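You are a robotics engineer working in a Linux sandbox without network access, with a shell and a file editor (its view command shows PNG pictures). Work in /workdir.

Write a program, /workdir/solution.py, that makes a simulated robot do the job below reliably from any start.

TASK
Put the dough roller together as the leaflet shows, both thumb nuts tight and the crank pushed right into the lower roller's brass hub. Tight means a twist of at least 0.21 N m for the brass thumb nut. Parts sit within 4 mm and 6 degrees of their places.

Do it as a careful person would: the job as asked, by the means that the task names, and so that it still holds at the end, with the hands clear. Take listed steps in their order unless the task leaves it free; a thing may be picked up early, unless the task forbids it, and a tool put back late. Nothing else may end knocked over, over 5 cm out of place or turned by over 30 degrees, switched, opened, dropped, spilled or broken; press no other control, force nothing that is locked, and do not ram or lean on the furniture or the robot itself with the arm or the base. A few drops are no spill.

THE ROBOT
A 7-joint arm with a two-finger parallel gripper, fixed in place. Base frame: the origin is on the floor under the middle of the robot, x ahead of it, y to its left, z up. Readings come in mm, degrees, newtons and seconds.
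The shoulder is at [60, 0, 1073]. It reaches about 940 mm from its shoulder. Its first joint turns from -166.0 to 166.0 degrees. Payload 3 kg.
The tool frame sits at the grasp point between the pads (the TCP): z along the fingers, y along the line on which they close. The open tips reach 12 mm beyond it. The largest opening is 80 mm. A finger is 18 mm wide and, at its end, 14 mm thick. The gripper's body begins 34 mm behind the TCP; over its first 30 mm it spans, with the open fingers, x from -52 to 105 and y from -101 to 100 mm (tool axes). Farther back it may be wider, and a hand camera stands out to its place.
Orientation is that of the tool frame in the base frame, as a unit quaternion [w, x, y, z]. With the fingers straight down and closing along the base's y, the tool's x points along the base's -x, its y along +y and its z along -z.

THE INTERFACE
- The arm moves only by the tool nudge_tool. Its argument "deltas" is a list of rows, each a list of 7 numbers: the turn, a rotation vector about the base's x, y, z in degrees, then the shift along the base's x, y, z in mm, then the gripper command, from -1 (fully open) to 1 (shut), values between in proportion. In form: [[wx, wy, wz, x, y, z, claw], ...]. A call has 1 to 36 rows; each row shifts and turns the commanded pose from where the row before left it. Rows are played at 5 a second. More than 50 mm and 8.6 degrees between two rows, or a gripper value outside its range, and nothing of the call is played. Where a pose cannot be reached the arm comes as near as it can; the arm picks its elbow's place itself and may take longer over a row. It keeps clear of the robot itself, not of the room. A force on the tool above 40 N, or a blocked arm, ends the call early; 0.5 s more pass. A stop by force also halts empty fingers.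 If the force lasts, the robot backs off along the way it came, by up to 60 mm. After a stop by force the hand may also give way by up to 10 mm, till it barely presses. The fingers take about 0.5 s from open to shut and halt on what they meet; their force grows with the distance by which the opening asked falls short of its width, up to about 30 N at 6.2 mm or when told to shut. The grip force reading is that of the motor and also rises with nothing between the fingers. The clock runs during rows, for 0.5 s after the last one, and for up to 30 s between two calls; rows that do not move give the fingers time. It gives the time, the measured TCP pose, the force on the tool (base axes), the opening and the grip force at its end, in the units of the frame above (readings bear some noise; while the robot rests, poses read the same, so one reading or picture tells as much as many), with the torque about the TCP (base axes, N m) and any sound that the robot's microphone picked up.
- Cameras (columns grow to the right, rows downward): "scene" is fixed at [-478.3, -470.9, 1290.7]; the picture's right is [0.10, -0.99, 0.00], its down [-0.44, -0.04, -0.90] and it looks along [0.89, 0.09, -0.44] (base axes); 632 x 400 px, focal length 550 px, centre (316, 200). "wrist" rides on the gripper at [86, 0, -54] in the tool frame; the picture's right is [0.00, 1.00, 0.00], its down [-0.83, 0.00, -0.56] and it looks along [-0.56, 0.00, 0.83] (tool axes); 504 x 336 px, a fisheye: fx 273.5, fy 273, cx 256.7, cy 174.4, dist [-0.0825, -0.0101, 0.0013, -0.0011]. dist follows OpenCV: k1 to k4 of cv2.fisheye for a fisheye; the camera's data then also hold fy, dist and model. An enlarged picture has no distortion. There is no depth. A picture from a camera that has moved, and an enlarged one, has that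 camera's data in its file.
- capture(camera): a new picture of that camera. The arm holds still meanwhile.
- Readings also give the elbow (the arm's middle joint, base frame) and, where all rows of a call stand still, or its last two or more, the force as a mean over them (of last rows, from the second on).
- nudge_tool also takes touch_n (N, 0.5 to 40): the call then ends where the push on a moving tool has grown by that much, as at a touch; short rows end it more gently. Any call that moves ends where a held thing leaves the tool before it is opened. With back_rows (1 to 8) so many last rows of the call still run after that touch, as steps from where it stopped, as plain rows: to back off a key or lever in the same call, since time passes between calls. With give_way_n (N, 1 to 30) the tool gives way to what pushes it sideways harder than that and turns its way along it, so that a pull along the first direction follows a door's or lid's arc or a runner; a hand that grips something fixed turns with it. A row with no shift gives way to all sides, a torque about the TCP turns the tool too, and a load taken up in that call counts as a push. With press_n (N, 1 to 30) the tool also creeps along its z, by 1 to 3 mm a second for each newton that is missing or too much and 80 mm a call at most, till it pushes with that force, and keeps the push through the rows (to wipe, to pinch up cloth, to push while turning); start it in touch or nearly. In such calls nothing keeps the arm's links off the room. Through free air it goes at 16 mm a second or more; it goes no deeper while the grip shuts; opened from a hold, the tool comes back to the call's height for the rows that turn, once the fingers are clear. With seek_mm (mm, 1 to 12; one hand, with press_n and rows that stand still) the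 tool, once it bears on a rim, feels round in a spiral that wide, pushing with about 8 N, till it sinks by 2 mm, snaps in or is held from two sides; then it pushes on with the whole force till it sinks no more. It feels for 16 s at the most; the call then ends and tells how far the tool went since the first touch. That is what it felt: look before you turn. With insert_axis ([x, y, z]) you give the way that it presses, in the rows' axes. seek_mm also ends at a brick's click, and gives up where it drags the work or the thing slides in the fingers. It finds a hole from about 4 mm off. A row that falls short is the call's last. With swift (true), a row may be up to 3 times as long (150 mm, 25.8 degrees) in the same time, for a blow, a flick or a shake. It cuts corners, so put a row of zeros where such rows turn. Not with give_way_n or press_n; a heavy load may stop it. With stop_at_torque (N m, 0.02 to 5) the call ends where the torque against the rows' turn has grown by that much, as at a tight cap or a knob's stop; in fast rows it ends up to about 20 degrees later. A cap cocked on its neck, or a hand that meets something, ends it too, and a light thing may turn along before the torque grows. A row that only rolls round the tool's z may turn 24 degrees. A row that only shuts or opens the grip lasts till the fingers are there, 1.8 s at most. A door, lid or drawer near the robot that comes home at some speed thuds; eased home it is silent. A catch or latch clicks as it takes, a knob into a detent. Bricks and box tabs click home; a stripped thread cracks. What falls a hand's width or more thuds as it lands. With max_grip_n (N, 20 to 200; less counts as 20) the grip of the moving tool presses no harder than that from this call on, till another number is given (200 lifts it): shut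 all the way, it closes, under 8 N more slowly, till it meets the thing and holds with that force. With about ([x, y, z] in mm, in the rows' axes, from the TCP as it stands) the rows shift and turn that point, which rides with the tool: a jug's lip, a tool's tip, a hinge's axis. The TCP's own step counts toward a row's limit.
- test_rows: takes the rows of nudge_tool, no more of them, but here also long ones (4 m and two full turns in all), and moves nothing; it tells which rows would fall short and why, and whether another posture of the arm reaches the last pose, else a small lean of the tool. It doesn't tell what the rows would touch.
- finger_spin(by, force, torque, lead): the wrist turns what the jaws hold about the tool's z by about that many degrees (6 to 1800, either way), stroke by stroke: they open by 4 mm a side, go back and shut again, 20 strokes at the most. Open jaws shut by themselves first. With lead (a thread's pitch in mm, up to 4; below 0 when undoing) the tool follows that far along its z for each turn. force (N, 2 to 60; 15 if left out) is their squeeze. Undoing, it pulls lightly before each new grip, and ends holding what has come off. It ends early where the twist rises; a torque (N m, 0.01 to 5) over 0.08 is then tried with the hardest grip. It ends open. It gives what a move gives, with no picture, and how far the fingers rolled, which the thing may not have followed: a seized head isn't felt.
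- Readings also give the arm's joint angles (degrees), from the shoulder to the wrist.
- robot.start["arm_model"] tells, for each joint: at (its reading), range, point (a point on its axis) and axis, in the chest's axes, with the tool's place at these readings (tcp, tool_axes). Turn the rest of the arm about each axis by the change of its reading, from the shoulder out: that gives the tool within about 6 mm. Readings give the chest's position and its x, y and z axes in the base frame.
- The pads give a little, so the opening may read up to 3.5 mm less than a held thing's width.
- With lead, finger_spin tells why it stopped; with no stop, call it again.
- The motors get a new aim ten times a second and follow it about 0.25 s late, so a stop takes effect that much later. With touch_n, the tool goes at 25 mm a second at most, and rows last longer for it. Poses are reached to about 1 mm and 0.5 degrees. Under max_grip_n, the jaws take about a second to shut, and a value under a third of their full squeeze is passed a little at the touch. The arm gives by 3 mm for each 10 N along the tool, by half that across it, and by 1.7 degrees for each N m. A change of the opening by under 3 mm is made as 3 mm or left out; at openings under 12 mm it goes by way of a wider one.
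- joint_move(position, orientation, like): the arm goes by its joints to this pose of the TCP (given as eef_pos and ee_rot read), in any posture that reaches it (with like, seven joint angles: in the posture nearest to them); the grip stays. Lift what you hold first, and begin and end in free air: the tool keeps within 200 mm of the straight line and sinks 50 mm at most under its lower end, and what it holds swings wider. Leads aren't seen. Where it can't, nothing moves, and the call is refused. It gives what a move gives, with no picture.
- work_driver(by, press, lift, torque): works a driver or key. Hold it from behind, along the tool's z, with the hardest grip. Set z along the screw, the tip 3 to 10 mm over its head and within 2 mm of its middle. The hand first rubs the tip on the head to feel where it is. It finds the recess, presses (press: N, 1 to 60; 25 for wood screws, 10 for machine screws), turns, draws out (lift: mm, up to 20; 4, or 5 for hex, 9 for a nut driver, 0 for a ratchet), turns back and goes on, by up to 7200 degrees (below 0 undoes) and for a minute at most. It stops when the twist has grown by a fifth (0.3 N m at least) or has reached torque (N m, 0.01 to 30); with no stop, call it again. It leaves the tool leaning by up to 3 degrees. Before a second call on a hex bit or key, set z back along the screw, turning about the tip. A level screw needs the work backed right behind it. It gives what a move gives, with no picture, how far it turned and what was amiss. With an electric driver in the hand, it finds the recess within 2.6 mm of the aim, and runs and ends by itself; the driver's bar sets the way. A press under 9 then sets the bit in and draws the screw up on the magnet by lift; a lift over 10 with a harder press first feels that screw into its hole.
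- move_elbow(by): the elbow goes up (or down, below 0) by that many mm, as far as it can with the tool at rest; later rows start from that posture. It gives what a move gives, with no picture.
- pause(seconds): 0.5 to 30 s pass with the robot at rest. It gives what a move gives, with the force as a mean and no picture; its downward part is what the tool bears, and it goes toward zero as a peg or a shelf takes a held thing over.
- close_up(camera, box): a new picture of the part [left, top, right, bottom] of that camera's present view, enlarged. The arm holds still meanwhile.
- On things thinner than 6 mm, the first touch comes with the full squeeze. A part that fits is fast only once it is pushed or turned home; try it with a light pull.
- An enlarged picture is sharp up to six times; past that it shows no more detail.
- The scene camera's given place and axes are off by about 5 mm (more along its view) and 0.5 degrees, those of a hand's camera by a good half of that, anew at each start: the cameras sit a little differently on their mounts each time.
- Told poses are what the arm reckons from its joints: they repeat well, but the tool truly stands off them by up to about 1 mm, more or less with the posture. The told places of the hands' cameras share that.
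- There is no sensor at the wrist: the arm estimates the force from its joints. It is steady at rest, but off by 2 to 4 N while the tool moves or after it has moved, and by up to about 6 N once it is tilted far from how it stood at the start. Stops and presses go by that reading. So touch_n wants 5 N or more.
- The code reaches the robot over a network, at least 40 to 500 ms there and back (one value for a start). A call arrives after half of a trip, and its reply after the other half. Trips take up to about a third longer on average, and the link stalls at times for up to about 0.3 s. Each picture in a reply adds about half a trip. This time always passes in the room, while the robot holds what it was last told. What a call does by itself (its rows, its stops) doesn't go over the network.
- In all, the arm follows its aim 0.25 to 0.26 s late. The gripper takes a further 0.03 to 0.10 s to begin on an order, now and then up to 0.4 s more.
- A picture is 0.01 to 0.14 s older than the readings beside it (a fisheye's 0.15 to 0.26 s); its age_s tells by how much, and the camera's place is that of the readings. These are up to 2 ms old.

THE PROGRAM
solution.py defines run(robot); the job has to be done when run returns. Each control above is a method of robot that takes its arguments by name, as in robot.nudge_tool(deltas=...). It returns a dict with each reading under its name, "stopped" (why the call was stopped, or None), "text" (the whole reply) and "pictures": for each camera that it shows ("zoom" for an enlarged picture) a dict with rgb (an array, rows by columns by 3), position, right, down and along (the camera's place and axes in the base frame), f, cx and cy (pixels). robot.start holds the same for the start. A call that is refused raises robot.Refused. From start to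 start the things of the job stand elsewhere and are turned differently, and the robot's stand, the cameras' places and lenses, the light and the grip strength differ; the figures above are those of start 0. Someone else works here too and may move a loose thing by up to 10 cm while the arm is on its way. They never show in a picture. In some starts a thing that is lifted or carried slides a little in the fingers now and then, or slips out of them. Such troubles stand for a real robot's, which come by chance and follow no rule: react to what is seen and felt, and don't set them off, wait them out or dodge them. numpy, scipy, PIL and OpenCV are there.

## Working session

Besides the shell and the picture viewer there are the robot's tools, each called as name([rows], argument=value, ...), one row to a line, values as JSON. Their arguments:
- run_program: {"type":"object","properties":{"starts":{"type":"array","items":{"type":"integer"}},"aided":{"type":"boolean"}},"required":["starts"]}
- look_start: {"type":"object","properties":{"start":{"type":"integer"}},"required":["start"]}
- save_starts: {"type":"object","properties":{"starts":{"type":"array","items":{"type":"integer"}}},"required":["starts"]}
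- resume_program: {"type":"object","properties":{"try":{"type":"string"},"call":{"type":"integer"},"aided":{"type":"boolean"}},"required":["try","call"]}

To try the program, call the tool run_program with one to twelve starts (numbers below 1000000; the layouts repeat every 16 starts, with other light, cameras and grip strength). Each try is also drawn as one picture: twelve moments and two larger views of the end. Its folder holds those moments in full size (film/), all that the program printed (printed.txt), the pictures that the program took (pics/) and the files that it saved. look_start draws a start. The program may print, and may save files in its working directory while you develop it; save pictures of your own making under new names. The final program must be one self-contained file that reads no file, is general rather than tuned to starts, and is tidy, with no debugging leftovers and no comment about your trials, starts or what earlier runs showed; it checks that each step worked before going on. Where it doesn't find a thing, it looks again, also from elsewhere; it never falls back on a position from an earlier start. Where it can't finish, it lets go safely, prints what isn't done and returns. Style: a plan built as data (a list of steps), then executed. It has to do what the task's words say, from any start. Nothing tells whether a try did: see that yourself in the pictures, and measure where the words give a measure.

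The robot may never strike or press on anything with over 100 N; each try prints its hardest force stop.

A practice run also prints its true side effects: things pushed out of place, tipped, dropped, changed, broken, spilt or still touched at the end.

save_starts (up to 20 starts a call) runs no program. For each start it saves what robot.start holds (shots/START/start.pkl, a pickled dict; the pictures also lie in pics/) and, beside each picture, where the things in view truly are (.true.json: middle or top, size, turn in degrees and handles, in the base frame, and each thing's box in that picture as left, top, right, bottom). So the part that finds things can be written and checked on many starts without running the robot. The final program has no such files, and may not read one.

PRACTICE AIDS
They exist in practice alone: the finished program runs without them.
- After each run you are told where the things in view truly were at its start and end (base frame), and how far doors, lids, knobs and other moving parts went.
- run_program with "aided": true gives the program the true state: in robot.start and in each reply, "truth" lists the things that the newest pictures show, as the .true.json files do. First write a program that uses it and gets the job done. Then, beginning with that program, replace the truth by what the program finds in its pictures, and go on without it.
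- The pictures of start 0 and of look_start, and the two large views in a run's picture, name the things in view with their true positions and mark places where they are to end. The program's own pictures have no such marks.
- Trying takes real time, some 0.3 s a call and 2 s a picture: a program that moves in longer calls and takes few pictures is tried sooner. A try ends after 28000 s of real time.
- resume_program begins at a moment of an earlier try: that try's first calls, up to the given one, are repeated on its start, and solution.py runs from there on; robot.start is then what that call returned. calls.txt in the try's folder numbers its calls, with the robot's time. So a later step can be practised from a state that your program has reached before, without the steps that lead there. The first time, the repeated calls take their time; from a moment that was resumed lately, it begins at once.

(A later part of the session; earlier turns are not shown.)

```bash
    seat: np.ndarray = None              # the part's place in the frame's axes
    hover: float = 0.0                   # the distance from the seat at which the part is still free
    drop: float = 0.0                    # the distance from the seat at which it may be let go
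    spans: tuple = (2, 2, 8, 3, 3, 3)    # how far from the seat it is looked for, along and about the seat's axes
    way: tuple = (0, 0, 1)               # from the seat to where the part comes from
    beyond: float = 2.5                  # how far past the seat the hand feels for the stop


LOWER_AXLE, UPPER_AXLE, NUT_SEAT, SOCKET_DEPTH = 89.3, 136.3, 166.5, 25.5
ROLLER_SPANS, NUT_SPANS = (4, 2, 8, 0, 4, 2), (2, 2, 8, 3, 3, 0)
PLAN = [
    Step("find the frame and the leaflet", "find_frame"),
    Step("measure the frame", "measure_frame"),
    Step("find the parts", "find_parts"),
    Step("choose the crank's side", "choose_side"),
    Step("flour pan onto the base", "put_in", "flour pan", shift(z=22), 142, 7),
    Step("first lower bearing block", "put_in", "bearing block", shift(SLOT_X, 0, 50.5), 112, 48),
    Step("second lower bearing block", "put_in", "bearing block", shift(-SLOT_X, 0, 50.5), 112, 48),
    Step("drive roller", "put_in", "drive roller", shift(z=LOWER_AXLE), 100, 4, ROLLER_SPANS),
    Step("turn its socket within the hand's reach", "turn_socket"),
    Step("first upper bearing block", "put_in", "bearing block", shift(SLOT_X, 0, 97.5), 65, 6),
    Step("second upper bearing block", "put_in", "bearing block", shift(-SLOT_X, 0, 97.5), 65, 6),
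    Step("plain roller", "put_in", "plain roller", shift(z=UPPER_AXLE), 53, 3, ROLLER_SPANS),
    Step("first pressure pad", "put_in", "pressure pad", shift(SLOT_X, 0, 144.5), 19, 9),
    Step("second pressure pad", "put_in", "pressure pad", shift(-SLOT_X, 0, 144.5), 19, 9),
    Step("bridge plate", "put_in", "bridge plate", shift(z=160.5), 28, 3),
    Step("first thumb nut", "put_in", "thumb nut", shift(*STUDS[0], NUT_SEAT + 7.3), 15, 2, NUT_SPANS),
    Step("second thumb nut", "put_in", "thumb nut", shift(*STUDS[1], NUT_SEAT + 7.3), 15, 2, NUT_SPANS),
    Step("tighten both thumb nuts", "tighten"),
    Step("measure the frame again", "measure_frame"),
    Step("crank into the brass hub", "put_crank", "crank", shift(HUB_END - SOCKET_DEPTH, 0, LOWER_AXLE),
         SOCKET_DEPTH + 7, 0, (8, 1, 1, 180, 1, 1), way=(1, 0, 0), beyond=8),
]
EOF
cat > src/70_job.py <<'EOF'


# ---------------------------------------------------------------- carrying out the steps

FAIR, GOOD, SURE = 0.45, 0.6, 0.9        # supports of a fit
TOUCH = 7.0
DITHER = ((0, 0), (0, 0), (1.2, 0), (-1.2, 0), (0, 1.2), (0, -1.2))
THREAD = 1.25                            # the studs' pitch
SNUG, TIGHT = 0.08, 0.3                  # N m
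SOCKET_ROLLS = (-11, 11, -34, 34)


def best_of(fits):
    return max(fits, key=lambda one: one.support)


class Job:
    def __init__(self, robot):
        self.robot = robot
        self.arm = Arm(robot)
        self.world = World(self.arm, self.arm.shoulder[2] - TABLE_DEPTH, [])
        self.survey = None
        self.held = None                 # the thing in the hand
        self.grasp = None                # and how it is held

    # ------------------------------------------------------------ moving

    def move(self, *goals, **options):
        """Plays a move and tells whether it was stopped. The loss of a held part is trouble."""
        stopped = self.arm.go(*goals, **options)
        if self.held and ("left the tool" in (stopped or "") or self.arm.gap < 0.75 * self.grasp.width - 0.6):
            lost, self.held = self.held, None
            raise Trouble(f"the {lost.kind.name} slipped out of the fingers")
        return bool(stopped)

    def travel(self, goal):
        for _ in range(3):
            load = (self.held.shape, inverse(self.grasp.pose)) if self.held else None
            if self.move(*self.world.route(goal, load), goal, goal):
                raise Trouble("the arm was stopped on its way")
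            if max(apart(self.arm.pose, goal)) < 2:
                return
        raise Trouble("the arm falls short of a pose")

    def set_jaws(self, width):
        """Opens or shuts the empty jaws, first rising till they have room for it."""
        arm = self.arm
        if abs(arm.gap - width) > 2:
            for _ in range(10):
                if min(self.world.hand_room(arm.aim, gap) for gap in np.linspace(arm.gap, width, 4)[1:]) > 5:
                    break
                self.move(shift(z=20) @ arm.aim, mm=15)
        arm.open_to(width)

    def view_of(self, points, yaw, pitch, distance, but=None, swing=180):
        self.travel(self.world.viewpoint(points, yaw, pitch, distance, but, swing))
        return self.arm.look(points)

    def bearing(self, place):
        return heading(place - self.arm.shoulder)

    # ------------------------------------------------------------ finding

    def wide_views(self, stations):
        """Pictures of the table from above. A station is (bearing, radius); the far ones look back."""
        views = []
        self.set_jaws(OPEN)
        for bearing, radius in stations:
            far = radius > 600
            target = carry(turn(bearing * Z), radius * X) + (*self.arm.shoulder[:2], self.world.table)
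            tool = aimed(target, bearing + 180 * far, 30 if far else 22, 410)
            if self.world.spare(tool) > 2:
                self.travel(tool)
                views.append(self.arm.look())
        return views

    def look_round(self, bearing, offset=0):
        near, far = ([(bearing + side + offset, radius - 4 * offset) for side in sides]
                     for radius, sides in ((480, (-48, -16, 14, 42)), (700, (33, 11, -11, -33))))
        stations = near[::-1] + far[::-1] if self.bearing(self.arm.pose[:3, 3]) > bearing else near + far
        return self.wide_views(stations)

    def match(self, thing, views, spans, step):
        """Fits a thing near its pose. A small one that fits badly is also tried in its other rests."""
        kind, others, small = thing.kind, self.world.near(thing.middle, thing), thing.shape.radius < SMALL
        shape = kind.seen(thing.pose) if small or step < 2 else kind.shape
        fits = [locate(shape, thing.pose, views, (*spans, 0.2, 0.2, 90 if small else 8), others, step=step)]
        if small and fits[0].support < SURE and not thing.stray:
            for rest in kind.rests:
                pose = shift(*(thing.middle - carry(rest, kind.shape.middle))[:2], self.world.table) @ rest
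                fits.append(locate(kind.seen(pose), pose, views, (18, 18, 0.6, 0.2, 0.2, 180), others, step=2))
        return best_of(fits)

    def refine(self, thing, height=0.6):
        """Fits a thing's edges to the survey's pictures; gives the support."""
        views = sorted(self.survey.views,
                       key=lambda view: np.linalg.norm(view.project(thing.middle) - view.middle + (0, 45)))
        found = self.match(thing, views[:4], (12, 12, height), 2 if thing.shape.radius < SMALL else 3)
        thing.pose = found.pose
        return found.support

    def detect(self, kind, height=0.6):
        """Finds one more thing of a kind in the survey's pictures, or None."""
        rests = kind.rests[:1] if kind.shape.radius < SMALL else kind.rests
        score, pose = max((self.survey.likeliest(kind, rest) for rest in rests), key=lambda pair: pair[0])
        if score < 0.4:
            return None
        thing = Thing(kind, pose, {"leaflet": 8.0, "cradle": 4.0}.get(kind.name, 2.5))
        if "roller" in kind.name and any(np.linalg.norm(cradle.middle - thing.middle) < 60
                                         for cradle in self.world.all("cradle")):
            thing.pose = shift(z=CRADLE_LIFT) @ pose
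        support = self.refine(thing, height)
        self.survey.blank(thing)
        return thing if support > 0.3 else None

    def find_frame(self, step):
        arm, world = self.arm, self.world
        scene = self.robot.start["pictures"]["scene"]
        eye, along = np.array(scene["position"]), np.array(scene["along"])
        first = self.bearing(eye + along * (world.table - eye[2]) / along[2])
        world.things, views = [], []
        for side in (0, 40, -40, 80, -80, 120, -120):
            views += self.wide_views([(np.clip(first + side, -150, 150), 580)])
            score, pose = Survey(views, world.table, arm.shoulder).likeliest(KINDS["frame"], SAME)
            if score > 0.5:
                break
        self.survey = Survey(views + self.look_round(self.bearing(pose[:3, 3])), world.table, arm.shoulder)
        for name, height in (("frame", 15), ("leaflet", 0.6)):
            thing = self.detect(KINDS[name], height)
            if thing is None:
                raise Trouble(f"the {name} is not to be seen")
            world.things.append(thing)
            world.table = self.survey.table = world.frame.pose[2, 3]

    def measure_frame(self, step=None):
        """Close views from all round give the frame's pose and the table's height.

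        While the frame is bare they also give the camera's true place.
        """
        world, frame = self.world, self.world.frame
        bearing, built = self.bearing(frame.middle), [(thing.shape, thing.pose) for thing in world.built]
        tops = [box((-20, 20), (-45, 45), (120, STUD_TOP)) + side * SLOT_X * X for side in BOTH]
        wishes = ((FRAME.corners, -70, 5, 300), (FRAME.corners, 0, 15, 330), (tops[0], 0, 0, 150),
                  (FRAME.corners, 70, 5, 300), (tops[1], 90, 10, 155), (FRAME.corners, 160, 25, 300))
        self.set_jaws(OPEN)
        views = [self.view_of(carry(frame.pose, points), bearing + side, pitch, distance, frame)
                 for points, side, pitch, distance in wishes if not built or distance > 200]
        found = locate(FRAME, frame.pose, views, (14, 14, 2 if built else 14, 0, 0, 3), built, step=2.5, tries=1)
        for _ in range(2):
            found = fit(FRAME, found.pose, views, (5, 5, 3, 0.05, 0.05, 3), (5, 4, 3, 2, 1.2, 0.8, 0.6), built,
                        mend_slack=None if built else (3, 3, 4, 0.4, 0.4, 0.4))
        if found.support < GOOD:
            raise Trouble("the frame does not show clearly")
        world.move_frame(found.pose)
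        frame.doubt = 0.3
        if not built:
            leaflet, = world.all("leaflet")
            world.table = self.survey.table = leaflet.pose[2, 3] = found.pose[2, 3]
            leaflet.doubt = 3.0
            self.refine(leaflet)

    def find_parts(self, step=None):
        world = self.world
        world.ground = self.survey.ground
        for kind in KINDS.values():
            for _ in range(kind.count - len(world.all(kind.name)) + 1):
                thing = self.detect(kind) if len(world.all(kind.name)) < kind.count else None
                world.things += [thing] if thing else []

    def look_again(self, offset):
        """A new survey of the frame and of all that lies on the table."""
        world, frame = self.world, self.world.frame
        self.survey = Survey(self.look_round(self.bearing(frame.middle), offset), world.table, self.arm.shoulder)
        world.things = [thing for thing in world.things if thing.seat is not None or thing.kind.name in FIXTURES]
        if self.refine(replace(frame)) < FAIR:
            pose = self.survey.likeliest(frame.kind, SAME)[1]
            world.move_frame(min((pose @ twin for twin in HALF_TURNS), key=lambda one: apart(one, frame.pose)[1]))
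            self.refine(frame)
            world.move_frame(frame.pose)
        self.measure_frame()
        for thing in world.things:
            self.survey.blank(thing)
        self.find_parts()

    def choose_side(self, step):
        """Makes +x the crank's end: the right one as seen from the lettering, unless the hand has no room there."""
        world, frame = self.world, self.world.frame
        if carry(inverse(frame.pose), self.arm.shoulder)[1] > 0:
            frame.pose = frame.pose @ HALF_TURNS[1]
        face = carry(frame.pose, dots((-95, 95), (-75, -75), (7, 13), (381, 1, 7)))
        view = self.view_of(face[::50], heading(frame.pose[:3, 1]), 0, 250, frame, 40)
        line = cv2.remap(view.image, view.project(face).reshape(381, 7, 2).astype(np.float32), None, cv2.INTER_LINEAR)
        line = np.log(line.mean((1, 2)) + 0.01)[None]
        grain = abs(cv2.GaussianBlur(line, (0, 0), 1.5) - cv2.GaussianBlur(line, (0, 0), 8))[0]
        lettered = np.median(grain[110:270]) > 2.5 * np.median(np.r_[grain[:90], grain[-90:]])
        if not lettered:
            frame.pose = frame.pose @ HALF_TURNS[1]
        if not any(world.crank_fits(roll) for roll in SOCKET_ROLLS):
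            frame.pose = frame.pose @ HALF_TURNS[1]

    # ------------------------------------------------------------ taking and putting down

    def sight(self, thing):
        """Measures a loose thing in a close view; tells whether it lay about where it was thought to."""
        view = self.arm.look(carry(thing.pose, thing.shape.corners), 14)
        found = self.match(thing, [view], (9, 9, 0.6), 1)
        if found.support < (GOOD if thing.shape.radius < SMALL else FAIR):
            thing.stray = False
            raise Trouble(f"the {thing.kind.name} is not where it was")
        pose = min((found.pose @ spin for spin in thing.kind.spins), key=lambda one: apart(one, thing.pose)[1])
        distance, angle = apart(pose, thing.pose)
        thing.pose, thing.doubt = pose, 1.0
        return distance < 6 and angle < 12

    def take(self, thing, grasp, opening):
        """Picks a thing up; tells False if a closer look calls for another plan."""
        arm, world = self.arm, self.world
        self.set_jaws(opening)
        self.travel(world.above(thing.pose @ grasp.pose))
        if not self.sight(thing) or not world.taking(thing, grasp):
            return False
        tool = thing.pose @ grasp.pose
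        arm.settle(world.above(tool))
        over = arm.aim
        self.move(shift(z=tool[2, 3] - arm.pose[2, 3]) @ over, touch_n=TOUCH, mm=5)
        if arm.pose[2, 3] - tool[2, 3] > 2.5:
            self.move(over, mm=20)
            raise Trouble(f"the fingers met something on their way to the {thing.kind.name}")
        arm.open_to(0)
        if abs(arm.gap - grasp.width) > min(3.0, 0.5 * grasp.width):
            arm.open_to(opening)
            self.move(over, mm=20)
            raise Trouble(f"the fingers did not close on the {thing.kind.name} as they should")
        world.things.remove(thing)
        self.held, self.grasp, thing.stray = thing, grasp, False
        self.move(shift(z=12) @ arm.aim, mm=6)
        self.move(over, mm=20)
        return True

    def check_grasp(self, beside=(), others=()):
        """Measures how the held part sits in the fingers, in a view that also holds the points beside it."""
        part, arm = self.held, self.arm
        view = arm.look(np.vstack([carry(arm.pose @ inverse(self.grasp.pose), part.shape.corners), *beside]), 8)
        found = locate(part.shape, view.tool @ inverse(self.grasp.pose), [view], part.kind.play, others, view.tool)
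        if found.support < FAIR:
            raise Trouble(f"the {part.kind.name} does not sit in the fingers as it did")
        self.grasp = replace(self.grasp, pose=inverse(found.pose) @ view.tool)
        return view

    def let_go(self, slack, rise):
        part, self.held = self.held, None
        part.pose = self.arm.pose @ inverse(self.grasp.pose)
        self.world.things.append(part)
        self.arm.open_to(self.grasp.width + slack)
        jaws = self.arm.pose[:3, 1]
        self.move(shift(*(rise * unit(Z - jaws[2] * jaws))) @ self.arm.aim, mm=15)

    def put_down(self):
        """Sets the held part down on a free spot of the table, or else where it was taken from."""
        world, part = self.world, self.held
        pose = world.spot(part, self.grasp)
        pose = part.pose if pose is None else pose
        tool = pose @ self.grasp.pose
        over = world.above(tool)
        self.travel(shift(z=25) @ over)
        self.move(shift(z=25) @ tool, mm=20)
        self.move(shift(z=-8) @ tool, touch_n=TOUCH, mm=3)
        self.let_go(12, over[2, 3] - self.arm.pose[2, 3])
        part.pose, part.doubt = pose, 3.0

    def fetch(self, step):
        """Takes a part for a step, first standing it up or moving it or its neighbours if need be."""
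        for _ in range(12):
            if not self.world.loose(step.part):
                raise Trouble(f"no {step.part} is to be seen")
            choice = self.world.choose(step)
            if choice and self.take(*choice):
                return
            if not choice:
                choice = self.world.choose_aside(step)
                if not choice:
                    break
                if self.take(*choice):
                    self.put_down()
        raise Trouble(f"the hand can't get at the {step.part}")

    # ------------------------------------------------------------ fitting

    def line_up(self, step):
        """Brings the held part before its seat and measures both; gives the frame's pose and the placing."""
        world, part, looked = self.world, self.held, None
        frame = world.frame
        for _ in range(4):
            placing = world.placing(step, self.grasp)
            if placing is None:
                raise Trouble(f"the {part.kind.name} can't be fitted the way it is held")
            _, seat, short = placing
            hover = frame.pose @ shift(*(step.hover * np.array(step.way))) @ seat @ self.grasp.pose
            if looked is not None and max(apart(hover, self.arm.pose)) < 8:
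                return looked, seat, short
            self.travel(hover)
            fitted = [(thing.shape, thing.pose) for thing in world.built]
            at_post = 50 < abs(seat[0, 3]) < 95
            top = carry(frame.pose, box((-15, 15), (-40, 40), (125, STUD_TOP)) + seat[0, 3] * X)
            view = self.check_grasp([top] * int(at_post), fitted + [(FRAME, frame.pose)])
            found = fit(FRAME, frame.pose, [view], (1, 1, 0.3, 0.05, 0.05, 0.3), (2, 1.2, 0.8, 0.5),
                        fitted + [(part.shape, view.tool @ inverse(self.grasp.pose))], frame.pose @ seat)
            if found.count > 80 and found.support < 0.3:
                raise Trouble("the frame is not where it was")
            looked = found.pose if at_post and found.count > 80 and found.support > GOOD else frame.pose
        raise Trouble(f"the {part.kind.name} keeps sliding in the fingers")

    def insert(self, step):
        """Moves the held part into its seat, trying a little to each side if it catches."""
        arm = self.arm
        for offset in DITHER:
            frame, seat, short = self.line_up(step)
            way = frame[:3, :3] @ step.way
            sides = [frame[:3, k] for k in range(3) if not step.way[k]]
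            tool = shift(*(offset @ np.array(sides))) @ frame @ seat @ self.grasp.pose
            arm.settle(shift(*(step.hover * way)) @ tool, axes=sides)
            before, left = arm.aim, way @ (arm.pose - tool)[:3, 3] - short
            for force, enough in ((TOUCH, 0.8), (TOUCH + 4, 2.5)):
                self.move(shift(*(-(left + (0.5 if short else step.beyond)) * way)) @ arm.aim, touch_n=force, mm=4)
                left = way @ (arm.pose - tool)[:3, 3] - short
                if left < enough:
                    return seat
            self.move(before, mm=10)
        raise Trouble(f"the {step.part} does not go into its seat")

    def check_seat(self, step, part, seat, spans):
        """Looks for a part about its seat, from more sides if need be; tells whether it sits there.

        If it shows there but is off its seat, it stays known as a stray; if it doesn't show, it is forgotten.
        """
        world, views, turning = self.world, [], spans[3] > 90
        pivot = part.pose if turning else part.pose @ shift(*part.shape.middle)
        points = part.shape.wire[::max(1, len(part.shape.wire) // (12 if turning else 60))]
        points = np.vstack([carry(part.pose @ turn(roll * X), points) for roll in (ROUND if turning else (0,))])
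        yaw = attitude(self.arm.pose)[0]
        for side in (0, 70, -70):
            views.append(self.view_of(points, yaw + side, 0, 120 + 1.3 * part.shape.radius, part, 100 if side else 180))
            found = locate(part.shape, part.pose, views, spans, world.near(part.middle, part), pivot)
            off = inverse(world.frame.pose @ seat) @ found.pose
            roll = turn(turning * heading(off[1:3, 1]) * X)
            miss = np.linalg.norm(carry(off, part.shape.corners) - carry(roll, part.shape.corners), axis=1).max()
            if found.support > (GOOD if len(views) == 3 else 0.75) and miss < 4:
                part.seat, part.pose, part.doubt, part.stray = seat @ roll, world.frame.pose @ seat @ roll, 0.3, False
                return True
        part.pose, part.doubt, part.stray = found.pose, 0.5, True
        if found.support < GOOD:
            world.things.remove(part)
        return False

    def put_in(self, step):
        self.fetch(step)
        part = self.held
        seat = self.insert(step)
        self.let_go(7, 25)
        part.pose, part.doubt = self.world.frame.pose @ seat, 0.3
        if not self.check_seat(step, part, seat, step.spans):
            raise Trouble(f"the {step.part} does not sit in its place")

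    # ------------------------------------------------------------ the thumb nuts

    def measure_nut(self, nut):
        """Looks at a nut on its stud from two sides; gives the tool pose that grips it and its height."""
        world, views = self.world, []
        for side in (70, 0):
            yaw = self.bearing(nut.middle) + side
            self.travel(shift(*nut.pose[:3, 3] + 58 * Z) @ downward(yaw))
            views.append(self.arm.look(carry(nut.pose, NUT.corners), 8))
        found = locate(NUT, nut.pose, views, (5, 5, 6, 0.5, 0.5, 0))
        if found.support < GOOD:
            raise Trouble("a thumb nut does not show on its stud")
        nut.pose = found.pose
        nut.seat = inverse(world.frame.pose) @ found.pose
        return shift(*carry(nut.pose, 15.5 * Z)) @ downward(yaw), nut.seat[2, 3] - NUT_SEAT

    def screw_down(self, nut, torque, lowest):
        """Turns a nut till the twist reaches the torque or the nut that height; tells how far it turned."""
        arm, rolled = self.arm, 0.0
        self.set_jaws(44)
        for _ in range(8):
            tool, height = self.measure_nut(nut)
            if height < lowest + 0.5:
                return rolled
            arm.settle(shift(z=14) @ tool)
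            self.move(shift(z=-14) @ arm.aim, touch_n=TOUCH, mm=5)
            degrees = float(min(360 * (height - lowest) / THREAD, 900))
            reply = arm.note(self.robot.finger_spin(by=degrees, force=15, torque=torque, lead=THREAD))
            arm.open_to(44)
            self.move(shift(z=25) @ arm.aim, mm=15)
            rolled += reply["fingers rolled"]
            if "rose" in (reply["stopped"] or ""):
                if height - THREAD * reply["fingers rolled"] / 360 > 3:
                    raise Trouble("a thumb nut jams before it is down")
                return rolled
        raise Trouble("a thumb nut does not run down its stud")

    def tighten(self, step):
        """Runs one nut down to the plate, then tightens the two in turn till neither gives any more."""
        first, second = self.world.all("thumb nut")
        self.screw_down(first, SNUG, -0.5)
        for visit, nut in enumerate((second, first) * 4):
            if self.screw_down(nut, TIGHT, -8.0) < 45 and visit > 1:
                return
        raise Trouble("the thumb nuts do not get tight")

    # ------------------------------------------------------------ the crank

    def find_socket(self):
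        """The pose of the mouth of the hub's square socket, in the frame's axes."""
        world = self.world
        frame, (roller,) = world.frame.pose, world.all("drive roller")
        mouth = frame @ shift(HUB_END, 0, LOWER_AXLE)
        points = carry(mouth, box((-20, 0), (-12, 12), (-12, 12)))
        self.set_jaws(OPEN)
        views = [self.view_of(points, heading(-frame[:3, 0]) + side, -20, 165, roller, 40) for side in (-20, 20)]
        others = world.near(mouth[:3, 3], roller)
        found = best_of(fit(SOCKET, mouth @ turn(roll * X), views, (2, 1, 1, 10, 0.3, 0.3), others=others)
                        for roll in range(-45, 45, 15))
        if found.support < GOOD:
            raise Trouble("the hub's socket does not show clearly")
        return inverse(frame) @ found.pose

    def turn_socket(self, step):
        """Rolls the drive roller with the finger tips if the crank could not be put in as the socket stands."""
        arm, world = self.arm, self.world
        if all(world.crank_fits(roll) for roll in SOCKET_ROLLS):
            return
        for _ in range(5):
            roll = turn_vector(self.find_socket())[0]
            angle = next((angle for angle in (0, -22.5, 22.5, -45) if world.crank_fits(roll + angle)), 0)
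            if not angle:
                return
            top = world.frame.pose @ shift(z=LOWER_AXLE + BARREL + TIP + 8)
            tool = max((top @ downward(yaw, 10) for yaw in ALONG), key=world.spare)
            stroke = -BARREL * np.radians(angle) * world.frame.pose[:3, 1]
            self.set_jaws(0)
            self.travel(shift(*(40 * Z - stroke / 2)) @ tool)
            self.move(shift(z=-35) @ arm.aim, mm=15)
            self.move(shift(z=-18) @ arm.aim, touch_n=TOUCH, mm=3)
            self.move(shift(*stroke) @ arm.aim, press_n=TOUCH, mm=2)
            self.move(shift(z=45) @ arm.aim, mm=15)
        raise Trouble("the drive roller does not stay turned")

    def put_crank(self, step):
        self.put_in(replace(step, seat=self.find_socket() @ shift(-SOCKET_DEPTH)))

    # ------------------------------------------------------------ the run of a step

    def recover(self, step, offset):
        """Frees the hand and looks anew; tells whether the step's part has turned up in its seat."""
        world = self.world
        if self.held:
            self.put_down()
        if step is PLAN[0] or any(thing.stray for thing in world.things) and not offset:
            return False
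        self.look_again(offset)
        if step.part is None or len(world.all(step.part)) == KINDS[step.part].count:
            return False
        part = Thing(KINDS[step.part], world.frame.pose @ step.seat)
        world.things.append(part)
        return self.check_seat(step, part, step.seat, step.spans)

    def carry_out(self, step):
        """Does a step, trying again after trouble; tells whether it is done."""
        for attempt in range(8):
            try:
                if not (attempt and self.recover(step, (-12, 0, 12)[attempt % 3])):
                    getattr(self, step.action)(step)
                return True
            except (Trouble, self.robot.Refused) as trouble:
                print(f"{step.text}: {trouble}")
        return False

    def withdraw(self):
        """Sets down what is still held and takes the hand away."""
        arm = self.arm
        try:
            if self.held:
                self.put_down()
        except (Trouble, self.robot.Refused) as trouble:
            print(trouble)
        if self.held:
            arm.go(shift(z=self.world.table + TIP - arm.pose[2, 3]) @ arm.aim, touch_n=TOUCH, mm=5)
            self.let_go(12, 25)
        arm.go(*self.world.leg(arm.aim, self.world.table + 320, 80))
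EOF
python - <<'EOF'
T='/workdir/dev/trace.py'
s=open(T).read()
s=s.replace("for s in (k.shape, k.lying) if s}","for s in (k.shape, *k.lying)}")
s=s.replace("who = sys._getframe(1).f_code.co_name;","who = sys._getframe(1).f_code.co_name; who = sys._getframe(2).f_code.co_name if who == 'match' else who;")
s=s.replace("round(heading(f.pose[:3, 0])))","round(heading(f.pose[:3, 0])), 'up', f.pose[2, :3].round())")
s=s.replace("'over_nut'","'measure_nut'").replace("n.seat[:2, 3]))","n.seat[:2, 3]))")
s=s.replace("lambda j, t, g, o: log('  take', t.kind.name, t.middle, 'cost', g.cost, 'open', o)","lambda j, t, g, o: log('  take', t.kind.name, t.middle, 'cost', g.cost, 'open', o, 'lean', round(lean(t.pose @ g.pose)))")
open(T,'w').write(s)
EOF
./build.sh; cd dev; cat > t_topple.py <<'EOF'
from off import *
rng=np.random.default_rng(int(sys.argv[1]))
for trial in range(int(sys.argv[2])):
  for name,k in (('bearing block',1),('bearing block',2),('bearing block',3),('pressure pad',1),('pressure pad',2),('thumb nut',1),('thumb nut',2),('crank',1)):
    s=int(rng.integers(16)); w=world(s); kind=KINDS[name]; t=time.time()
    if s==11: w.frame.pose=w.frame.pose@turn(180*Z)
    n=[i for i,st in enumerate(PLAN) if st.part==name][-1]; step=PLAN[n]
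    for st in PLAN[:n]:
        if st.part:
            th=w.loose(st.part)[int(rng.integers(len(w.loose(st.part))))]; th.seat=st.seat; th.pose=w.frame.pose@st.seat; th.doubt=.3
    th=w.loose(name)[0]; p0=th.middle; others=[x for x in w.things if x is not th]
    while True:
        th.pose=shift(*(p0[:2]+rng.normal(0,35,2)),740)@turn(rng.uniform(0,360)*Z)@kind.rests[k]
        if w.room([(kind.shape,th.pose)],others,-FAR)>0: break
    th.doubt=1; out=[]
    for _ in range(6):
        if w.choose(step): out.append('OK'); break
        a=w.choose_aside(step)
        if not a: out.append('STUCK room %.0f'%w.room([(kind.shape,th.pose)],others,-FAR)); break
        x,g,op=a; P=w.spot(x,g); out.append('%s c%.0f up%s'%('' if x is th else x.kind.name,g.cost,P[2,:3].round().astype(int))); x.pose=P
    print(s,name,k,out,'%.0f s'%(time.time()-t),flush=True)
EOF
(python t_topple.py 1 3 > /tmp/a.txt 2>&1 & python t_topple.py 2 3 > /tmp/b.txt 2>&1; wait); cat /tmp/a.txt /tmp/b.txt
```

```text
1662 solution.py
7 bearing block 1 [' c8 up[-1  0  0]', ' c5 up[0 0 1]', 'OK'] 0 s
13 bearing block 2 [' c5 up[0 0 1]', 'OK'] 1 s
13 bearing block 3 [' c8 up[1 0 0]', ' c5 up[0 0 1]', 'OK'] 2 s
1 pressure pad 1 [' c8 up[-1  0  0]', ' c5 up[0 0 1]', 'OK'] 1 s
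6 pressure pad 2 [' c8 up[0 1 0]', ' c5 up[0 0 1]', 'OK'] 1 s
5 thumb nut 1 [' c8 up[-1  0  0]', ' c5 up[0 0 1]', 'OK'] 1 s
12 thumb nut 2 [' c8 up[0 1 0]', ' c5 up[0 0 1]', 'OK'] 0 s
12 crank 1 ['OK'] 0 s
15 bearing block 1 ['pressure pad c2 up[0 0 1]', ' c8 up[-1  0  0]', ' c5 up[0 0 1]', 'OK'] 1 s
13 bearing block 2 [' c8 up[0 1 0]', ' c5 up[0 0 1]', 'OK'] 2 s
10 bearing block 3 [' c12 up[ 0  0 -1]', ' c12 up[ 0  0 -1]', ' c12 up[ 0  0 -1]', ' c12 up[ 0  0 -1]', ' c12 up[ 0  0 -1]', ' c12 up[ 0  0 -1]'] 10 s
13 pressure pad 1 [' c12 up[-1  0  0]', ' c5 up[0 0 1]', 'OK'] 1 s
13 pressure pad 2 [' c5 up[0 0 1]', 'OK'] 1 s
12 thumb nut 1 [' c5 up[0 0 1]', 'OK'] 0 s
7 thumb nut 2 [' c8 up[-1  0  0]', ' c5 up[0 0 1]', 'OK'] 1 s
5 crank 1 ['STUCK room 30'] 1 s
11 bearing block 1 [' c5 up[0 0 1]', 'OK'] 0 s
9 bearing block 2 [' c5 up[0 0 1]', 'OK'] 0 s
2 bearing block 3 [' c12 up[ 0  0 -1]', ' c8 up[0 1 0]', ' c5 up[0 0 1]', 'OK'] 1 s
15 pressure pad 1 ['STUCK room 30'] 0 s
15 pressure pad 2 ['STUCK room 30'] 0 s
1 thumb nut 1 [' c5 up[0 0 1]', 'OK'] 0 s
9 thumb nut 2 [' c8 up[1 0 0]', ' c5 up[0 0 1]', 'OK'] 1 s
2 crank 1 ['OK'] 0 s
13 bearing block 1 ['STUCK room 10'] 0 s
13 bearing block 2 [' c5 up[0 0 1]', 'OK'] 1 s
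4 bearing block 3 [' c8 up[ 0 -1  0]', ' c5 up[0 0 1]', 'OK'] 0 s
3 pressure pad 1 [' c5 up[0 0 1]', 'OK'] 0 s
10 pressure pad 2 [' c5 up[0 0 1]', 'OK'] 1 s
3 thumb nut 1 [' c5 up[0 0 1]', 'OK'] 0 s
8 thumb nut 2 [' c8 up[1 0 0]', ' c5 up[0 0 1]', 'OK'] 0 s
7 crank 1 [' c2 up[ 0  0 -1]', 'OK'] 1 s
1 bearing block 1 ['pressure pad c0 up[0 0 1]', ' c5 up[0 0 1]', 'OK'] 0 s
8 bearing block 2 [' c12 up[0 1 0]', ' c5 up[0 0 1]', 'OK'] 0 s
7 bearing block 3 ['crank c2 up[0 0 1]', ' c8 up[1 0 0]', ' c5 up[0 0 1]', 'OK'] 1 s
5 pressure pad 1 [' c5 up[0 0 1]', 'OK'] 1 s
2 pressure pad 2 [' c8 up[0 1 0]', ' c5 up[0 0 1]', 'OK'] 1 s
7 thumb nut 1 [' c5 up[0 0 1]', 'OK'] 0 s
8 thumb nut 2 [' c8 up[-1  0  0]', ' c5 up[0 0 1]', 'OK'] 0 s
4 crank 1 ['OK'] 0 s
13 bearing block 1 [' c5 up[0 0 1]', 'OK'] 0 s
11 bearing block 2 ['STUCK room 30'] 0 s
15 bearing block 3 ['STUCK room 1'] 0 s
10 pressure pad 1 [' c12 up[-1  0  0]', ' c5 up[0 0 1]', 'OK'] 2 s
0 pressure pad 2 [' c5 up[0 0 1]', 'OK'] 1 s
1 thumb nut 1 [' c5 up[0 0 1]', 'OK'] 0 s
12 thumb nut 2 [' c8 up[-1  0  0]', ' c5 up[0 0 1]', 'OK'] 0 s
10 crank 1 ['OK'] 0 s
```

```bash
cd /workdir && ls && wc -l src/* && cat build.sh && cat src/00_base.py src/10_shapes.py
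```

```text
build.sh
dev
pics
runs
shots
solution.py
src
src_bak1
start0
tools
   82 src/00_base.py
  222 src/10_shapes.py
  196 src/20_vision.py
  159 src/30_arm.py
  104 src/35_survey.py
  356 src/40_world.py
   43 src/60_plan.py
  489 src/70_job.py
   11 src/80_run.py
 1662 total
#!/bin/bash
# usage: build.sh [experiment files]
cd /workdir; cat src/*.py "$@" > solution.py; python -c "import ast;ast.parse(open('/workdir/solution.py').read())"; wc -l solution.py
"""Puts the dough roller together in the leaflet's order.

Lengths are in mm, angles in degrees, forces in N. Poses are 4 x 4 matrices. Every part has an
edge model that is fitted to pictures of the wrist camera: on the table, in the hand and in its seat.
"""
from bisect import bisect_left
from dataclasses import dataclass, replace
from functools import lru_cache
from itertools import chain

import cv2
import numpy as np
from scipy.spatial import ConvexHull, KDTree
from scipy.spatial.transform import Rotation

# ---------------------------------------------------------------- poses

X, Y, Z = np.eye(3)


def shift(x=0.0, y=0.0, z=0.0):
    pose = np.eye(4)
    pose[:3, 3] = x, y, z
    return pose


def turn(vector):
    """The turn about a rotation vector in degrees."""
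    pose = np.eye(4)
    pose[:3, :3] = cv2.Rodrigues(np.radians(np.asarray(vector, float)))[0]
    return pose


def nudged(six):
    return shift(*six[:3]) @ turn(six[3:])


def inverse(pose):
    return np.linalg.inv(pose)


def carry(pose, points):
    return np.asarray(points, float) @ pose[:3, :3].T + pose[:3, 3]


def turn_vector(pose):
    return Rotation.from_matrix(pose[:3, :3]).as_rotvec(degrees=True)


def step_between(start, goal):
    """The turn about the base's axes and the shift that lead from one pose to another."""
    return turn_vector(goal @ inverse(start)), goal[:3, 3] - start[:3, 3]


def stepped(pose, angle, offset):
    moved = turn(angle) @ pose
    moved[:3, 3] = pose[:3, 3] + offset
    return moved


def apart(one, other):
    """How far two poses differ: (mm, degrees)."""
    angle, offset = step_between(one, other)
    return np.linalg.norm(offset), np.linalg.norm(angle)


def heading(vector):
    return np.degrees(np.arctan2(vector[1], vector[0]))


def wrapped(angle, middle=0.0, period=360.0):
    return (angle - middle + period / 2) % period - period / 2 + middle


def unit(vectors):
    return vectors / (np.linalg.norm(vectors, axis=-1, keepdims=True) + 1e-12)


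def downward(yaw, pitch=0.0):
    """Fingers down; at yaw 0 the camera is on the -x side, and a pitch raises the camera."""
    return turn(yaw * Z) @ turn(180 * Y) @ turn(pitch * Y)


# ---------------------------------------------------------------- shapes


def box(xs, ys, zs):
    return np.array([(x, y, z) for x in xs for y in ys for z in zs], float)


def ring(axis, middle, radius, height, sides=48):
    angles = np.arange(sides) * 2 * np.pi / sides
    flat = np.array(middle) + radius * np.c_[np.cos(angles), np.sin(angles)]
    return np.insert(flat, axis, height, axis=1)


def rod(axis, middle, radius, ends, sides=48):
    return np.vstack([ring(axis, middle, radius, end, sides) for end in ends])


def outline(half_x, half_y, radius, z):
    """A level rectangle with rounded corners."""
    angles = np.radians([90 * corner + part for corner in range(4) for part in np.linspace(0, 90, 5)])
    signs = np.repeat([(1, 1), (-1, 1), (-1, -1), (1, -1)], 5, axis=0)
    flat = signs * (half_x - radius, half_y - radius) + radius * np.c_[np.cos(angles), np.sin(angles)]
    return np.insert(flat, 2, z, axis=1)


def slab(half_x, half_y, radius, zs):
    return np.vstack([outline(half_x, half_y, radius, z) for z in zs])


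FAR = 30.0                               # more room than this counts as free air


class Shape:
    """A union of convex solids, with points along the edges that a picture can show.

    loops are further edges, each as (corners, normal of the face that they lie in).
    shows picks the points of the solids' edges that are clear enough to be used.
    """

    def __init__(self, solids, spacing=1.0, loops=(), shows=None):
        self.solids = solids
        self.corners = np.vstack(solids)
        hulls = [ConvexHull(solid) for solid in solids]
        self.planes = [np.unique(hull.equations.round(5), axis=0) for hull in hulls]
        self.faces = np.vstack([hull.points[hull.simplices] for hull in hulls])
        edges = []
        for hull in hulls:
            normals = hull.equations[:, :3]
            for face, (corners, neighbours) in enumerate(zip(hull.simplices, hull.neighbors)):
                for k, other in enumerate(neighbours):
                    if other > face and normals[face] @ normals[other] < 0.9999:
                        edges.append((*hull.points[np.delete(corners, k)], normals[face], normals[other]))
        rows = self._along(edges, spacing)
        points, first, second = rows[:, 0], rows[:, 2], rows[:, 3]
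        self.wire = points[np.unique((points / 3).round(), axis=0, return_index=True)[1]]
        self.middle = (self.corners.min(0) + self.corners.max(0)) / 2
        self.radius = np.linalg.norm(self.corners - self.middle, axis=1).max()
        free = (self.distance(points + 0.3 * first - 0.05 * second) > 0.01) \
            & (self.distance(points + 0.3 * second - 0.05 * first) > 0.01)
        rows = rows[free & shows(points)] if shows else rows[free]
        sharp = (rows[:, 2] * rows[:, 3]).sum(1) < 0.75
        for corners, normal in loops:
            more = self._along([(a, b, normal, normal) for a, b in zip(corners, np.roll(corners, 1, 0))], spacing)
            rows, sharp = np.concatenate([rows, more]), np.r_[sharp, np.ones(len(more), bool)]
        self.points, self.tangents, self.first, self.second = rows.transpose(1, 0, 2)
        self.sharp = sharp

    @staticmethod
    def _along(edges, spacing):
        rows = []
        for a, b, first, second in edges:
            count = max(1, round(np.linalg.norm(b - a) / spacing))
            rows += [(a + (b - a) * (k + 0.5) / count, unit(b - a), first, second) for k in range(count)]
        return np.array(rows)

    def distance(self, points):
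        """A lower bound of the points' distance from the shape; below zero inside it."""
        return np.min([(points @ planes[:, :3].T + planes[:, 3]).max(1) for planes in self.planes], axis=0)

    def gap_to(self, other, pose):
        """The room between this shape and another, which stands at the pose in this one's axes."""
        room = FAR
        for one, points in ((self, carry(pose, other.wire)), (other, carry(inverse(pose), self.wire))):
            near = ((points > one.corners.min(0) - FAR) & (points < one.corners.max(0) + FAR)).all(1)
            if near.any():
                room = min(room, one.distance(points[near]).min())
        return room

    def hides(self, points, eye, margin=-0.05):
        """Which points the shape, grown by the margin, hides from the eye."""
        rays = eye - points
        hidden = np.zeros(len(points), bool)
        for planes in self.planes:
            height = points @ planes[:, :3].T + planes[:, 3] - margin
            slope = rays @ planes[:, :3].T + 1e-9
            crossing = -height / slope
            enter = np.where(slope < 0, crossing, 0.0).max(1)
            leave = np.where(slope > 0, crossing, 1.0).min(1)
            hidden |= np.maximum(enter, 0.0) < np.minimum(leave, 1.0)
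        return hidden

    def facing(self, eye):
        """The indices of the edge points that show from the eye, given in the shape's own axes."""
        rays = eye - self.points
        one, other = (rays * self.first).sum(1) > 0, (rays * self.second).sum(1) > 0
        chosen = np.flatnonzero((one != other) | (one & other & self.sharp))
        return chosen[~self.hides(self.points[chosen], eye)]


BOTH = (1, -1)
SLOT_X = 85.0                            # the uprights' middles, from the frame's middle
STUDS = ((85.0, 26.0), (-85.0, -26.0))
POST_TOP, STUD_TOP = 156.5, 182.0


def frame_shape():
    solids = [slab(112, 75, 10, (0, 22))]
    for s, stud in zip(BOTH, STUDS):
        xs = (77.15 * s, 92.85 * s)
        solids += [box(xs, (-35.8, 35.8), (22, 50)), box(xs, (-55.6, 55.6), (22, 27)),
                   box((-59.7, 59.7), (56.6 * s, 64.4 * s), (22, 27.8)),
                   rod(2, stud, 4, (POST_TOP, STUD_TOP - 0.6), 16)]
        for t in BOTH:
            solids.append(np.vstack([box(xs, (12.55 * t, 35.8 * t), (50, POST_TOP - 2.7)),
                                     box(xs, (14.4 * t, 35.8 * t), (POST_TOP - 0.1,))]))
    return Shape(solids, 2.0, shows=lambda p: (abs(p[:, 1]) > 56) | (abs(p[:, 0]) > 95) | (p[:, 2] > 32))


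def guide(height):
    """The H section that blocks and pads share."""
    return [box((8.6 * s, 12.5 * s), (-15.9, 15.9), (0, height)) for s in BOTH] \
        + [box((-8.6, 8.6), (-11.8, 11.8), (0, height))]


def block_shape():
    ears = [np.vstack([box((-12.5, 12.5), (6.45 * s, 11.95 * s), (32, 45)),
                       box((-12.5, 12.5), (7.9 * s, 11.95 * s), (46.4,))]) for s in BOTH]
    return Shape(guide(32.1) + ears, 0.7)


def roller_shape(hub, shows=None):
    barrel = np.vstack([rod(0, (0, 0), BARREL, (-69.5, 69.5)), rod(0, (0, 0), BARREL - 1, (-70.5, 70.5))])
    solids = [barrel, rod(0, (0, 0), 6, (-100, 100), 24)] + [rod(0, (0, 0), 11.5, (99.5, HUB_END))] * hub
    return Shape(solids, 1.5, shows=shows)


def socket_shape():
    """The hub alone, with the origin in the mouth of its square socket."""
    mouth = np.array([(0.05, 5.1 * a, 5.1 * b) for a, b in ((1, 1), (-1, 1), (-1, -1), (1, -1))])
    return Shape([rod(0, (0, 0), 11.5, (99.5 - HUB_END, 0))], 0.5, [(mouth, X)])


def pan_shape():
    walls = []
    for s in BOTH:
        walls += [np.vstack([rod(1, (73.4 * s, 19.4), 0.6, (-50, 50), 12), box((72.8 * s, 74 * s), (-50, 50), (0,))]),
                  np.vstack([rod(0, (54.4 * s, 19.4), 0.6, (-69, 69), 12), box((-69, 69), (53.8 * s, 55 * s), (0,))])]
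    return Shape([slab(74, 55, 6, (0, 1))] + walls, 2.0,
                 shows=lambda p: (p[:, 2] < 0.1) | (p[:, 2] > 18.8) & ((abs(p[:, 0]) < 68.9) | (abs(p[:, 1]) < 49.9)))


def plate_shape():
    return Shape([slab(97.7, 35.9, 8, (0, 5.9)), box((-38.5, 38.5), (-6.95, 6.95), (5.9, 23.4))], 1.5,
                 [(ring(2, stud, 4.6, 6.0, 24), Z) for stud in STUDS])


def nut_shape(shows):
    return Shape([rod(2, (0, 0), 14.3, (4, 16.8)), rod(2, (0, 0), 9, (0, 4))], 1.0,
                 [(ring(2, (0, 0), 4.3, 16.9, 32), Z), (ring(2, (0, 0), 4.3, -0.1, 32), -Z)], shows)


def crank_shape():
    """The origin is the shank's tip, x runs along the shank and y towards the handle."""
    solids = [box((0, 30), (-4.7, 4.7), (-4.7, 4.7)), box((30, 34.2), (-7.4, 61.4), (-6.8, 6.8)),
              rod(0, (CRANK_THROW, 0), 8, (34.2, 82.5), 32)]
    return Shape(solids, 0.8)


def cradle_shape():
    solids = [box((-77, 77), (55 * s, 63 * s), (0, 12)) for s in BOTH]
    for s in BOTH:
        xs = (77 * s, 92.5 * s)
        solids += [box(xs, (-63.5, 63.5), (0, 21.5))] + [box(xs, (y - 4, y + 4), (21.5, 31)) for y in (-48, -26, 26, 48)]
    return Shape(solids, 3.0)


def leaflet_shape():
    """The origin is the middle of the board's foot; it leans back towards +y."""
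    return Shape([np.vstack([box((-210, 210), (0, 193), (0,)), box((-210, 210), (140, 146), (265,))])], 4.0,
                 shows=lambda p: (p[:, 1] < p[:, 2] + 1) & (p[:, 2] < 200))


@lru_cache(maxsize=None)
def fingers_shape(gap):
    solids = []
    for s in BOTH:
        inner = gap / 2
        solids += [box((-9.5, 9.5), (inner * s, (inner + 15) * s), (-10, TIP)),
                   np.vstack([box((-10, 10), ((inner + 7) * s, (inner + 16) * s), (-8,)),
                              box((-11, 11), ((inner + 11) * s, (inner + 27) * s), (-22, -36))])]
    return Shape(solids, 3.0)


def hand_shape():
    body = np.vstack([box((-20, 20), (-102, 102), (-34, -105)), rod(2, (0, 0), 32, (-90, -107), 12)])
    stalk = np.vstack([box((30,), (-6, 6), (-89, -101)), box((88,), (-6, 6), (-66, -78))])
    return Shape([body, stalk, carry(MOUNT, box((-13, 13), (-13, 13), (-26, 0))),
                  box((-53, -30), (-15, 15), (-44, -85)), box((-25, 25), (-102, 102), (-105, -148)),
                  rod(2, (0, 0), 47, (-105, -290), 12)], 3.0)


MOUNT = np.array([[0, -0.8257, -0.5641, 86], [1, 0, 0, 0], [0, -0.5641, 0.8257, -54], [0, 0, 0, 1]])
TIP = 12.0                               # how far the finger tips reach beyond the TCP
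BARREL, HUB_END, CRANK_THROW = 22.5, 125.2, 54.0
FRAME, BLOCK, PAD = frame_shape(), block_shape(), Shape(guide(15.7), 0.7)
DRIVE, PLAIN, CRADLE = roller_shape(True), roller_shape(False), cradle_shape()
DRIVE_ENDS, PLAIN_ENDS = (roller_shape(hub, lambda p: abs(p[:, 0]) > 66) for hub in (True, False))
NUT, NUT_SIDE, NUT_UNDER = (nut_shape(shows) for shows in (lambda p: p[:, 2] > 16, None, lambda p: p[:, 2] < 4.1))
PAN, PLATE = pan_shape(), plate_shape()
CRANK, SOCKET, LEAFLET, HAND = crank_shape(), socket_shape(), leaflet_shape(), hand_shape()
```

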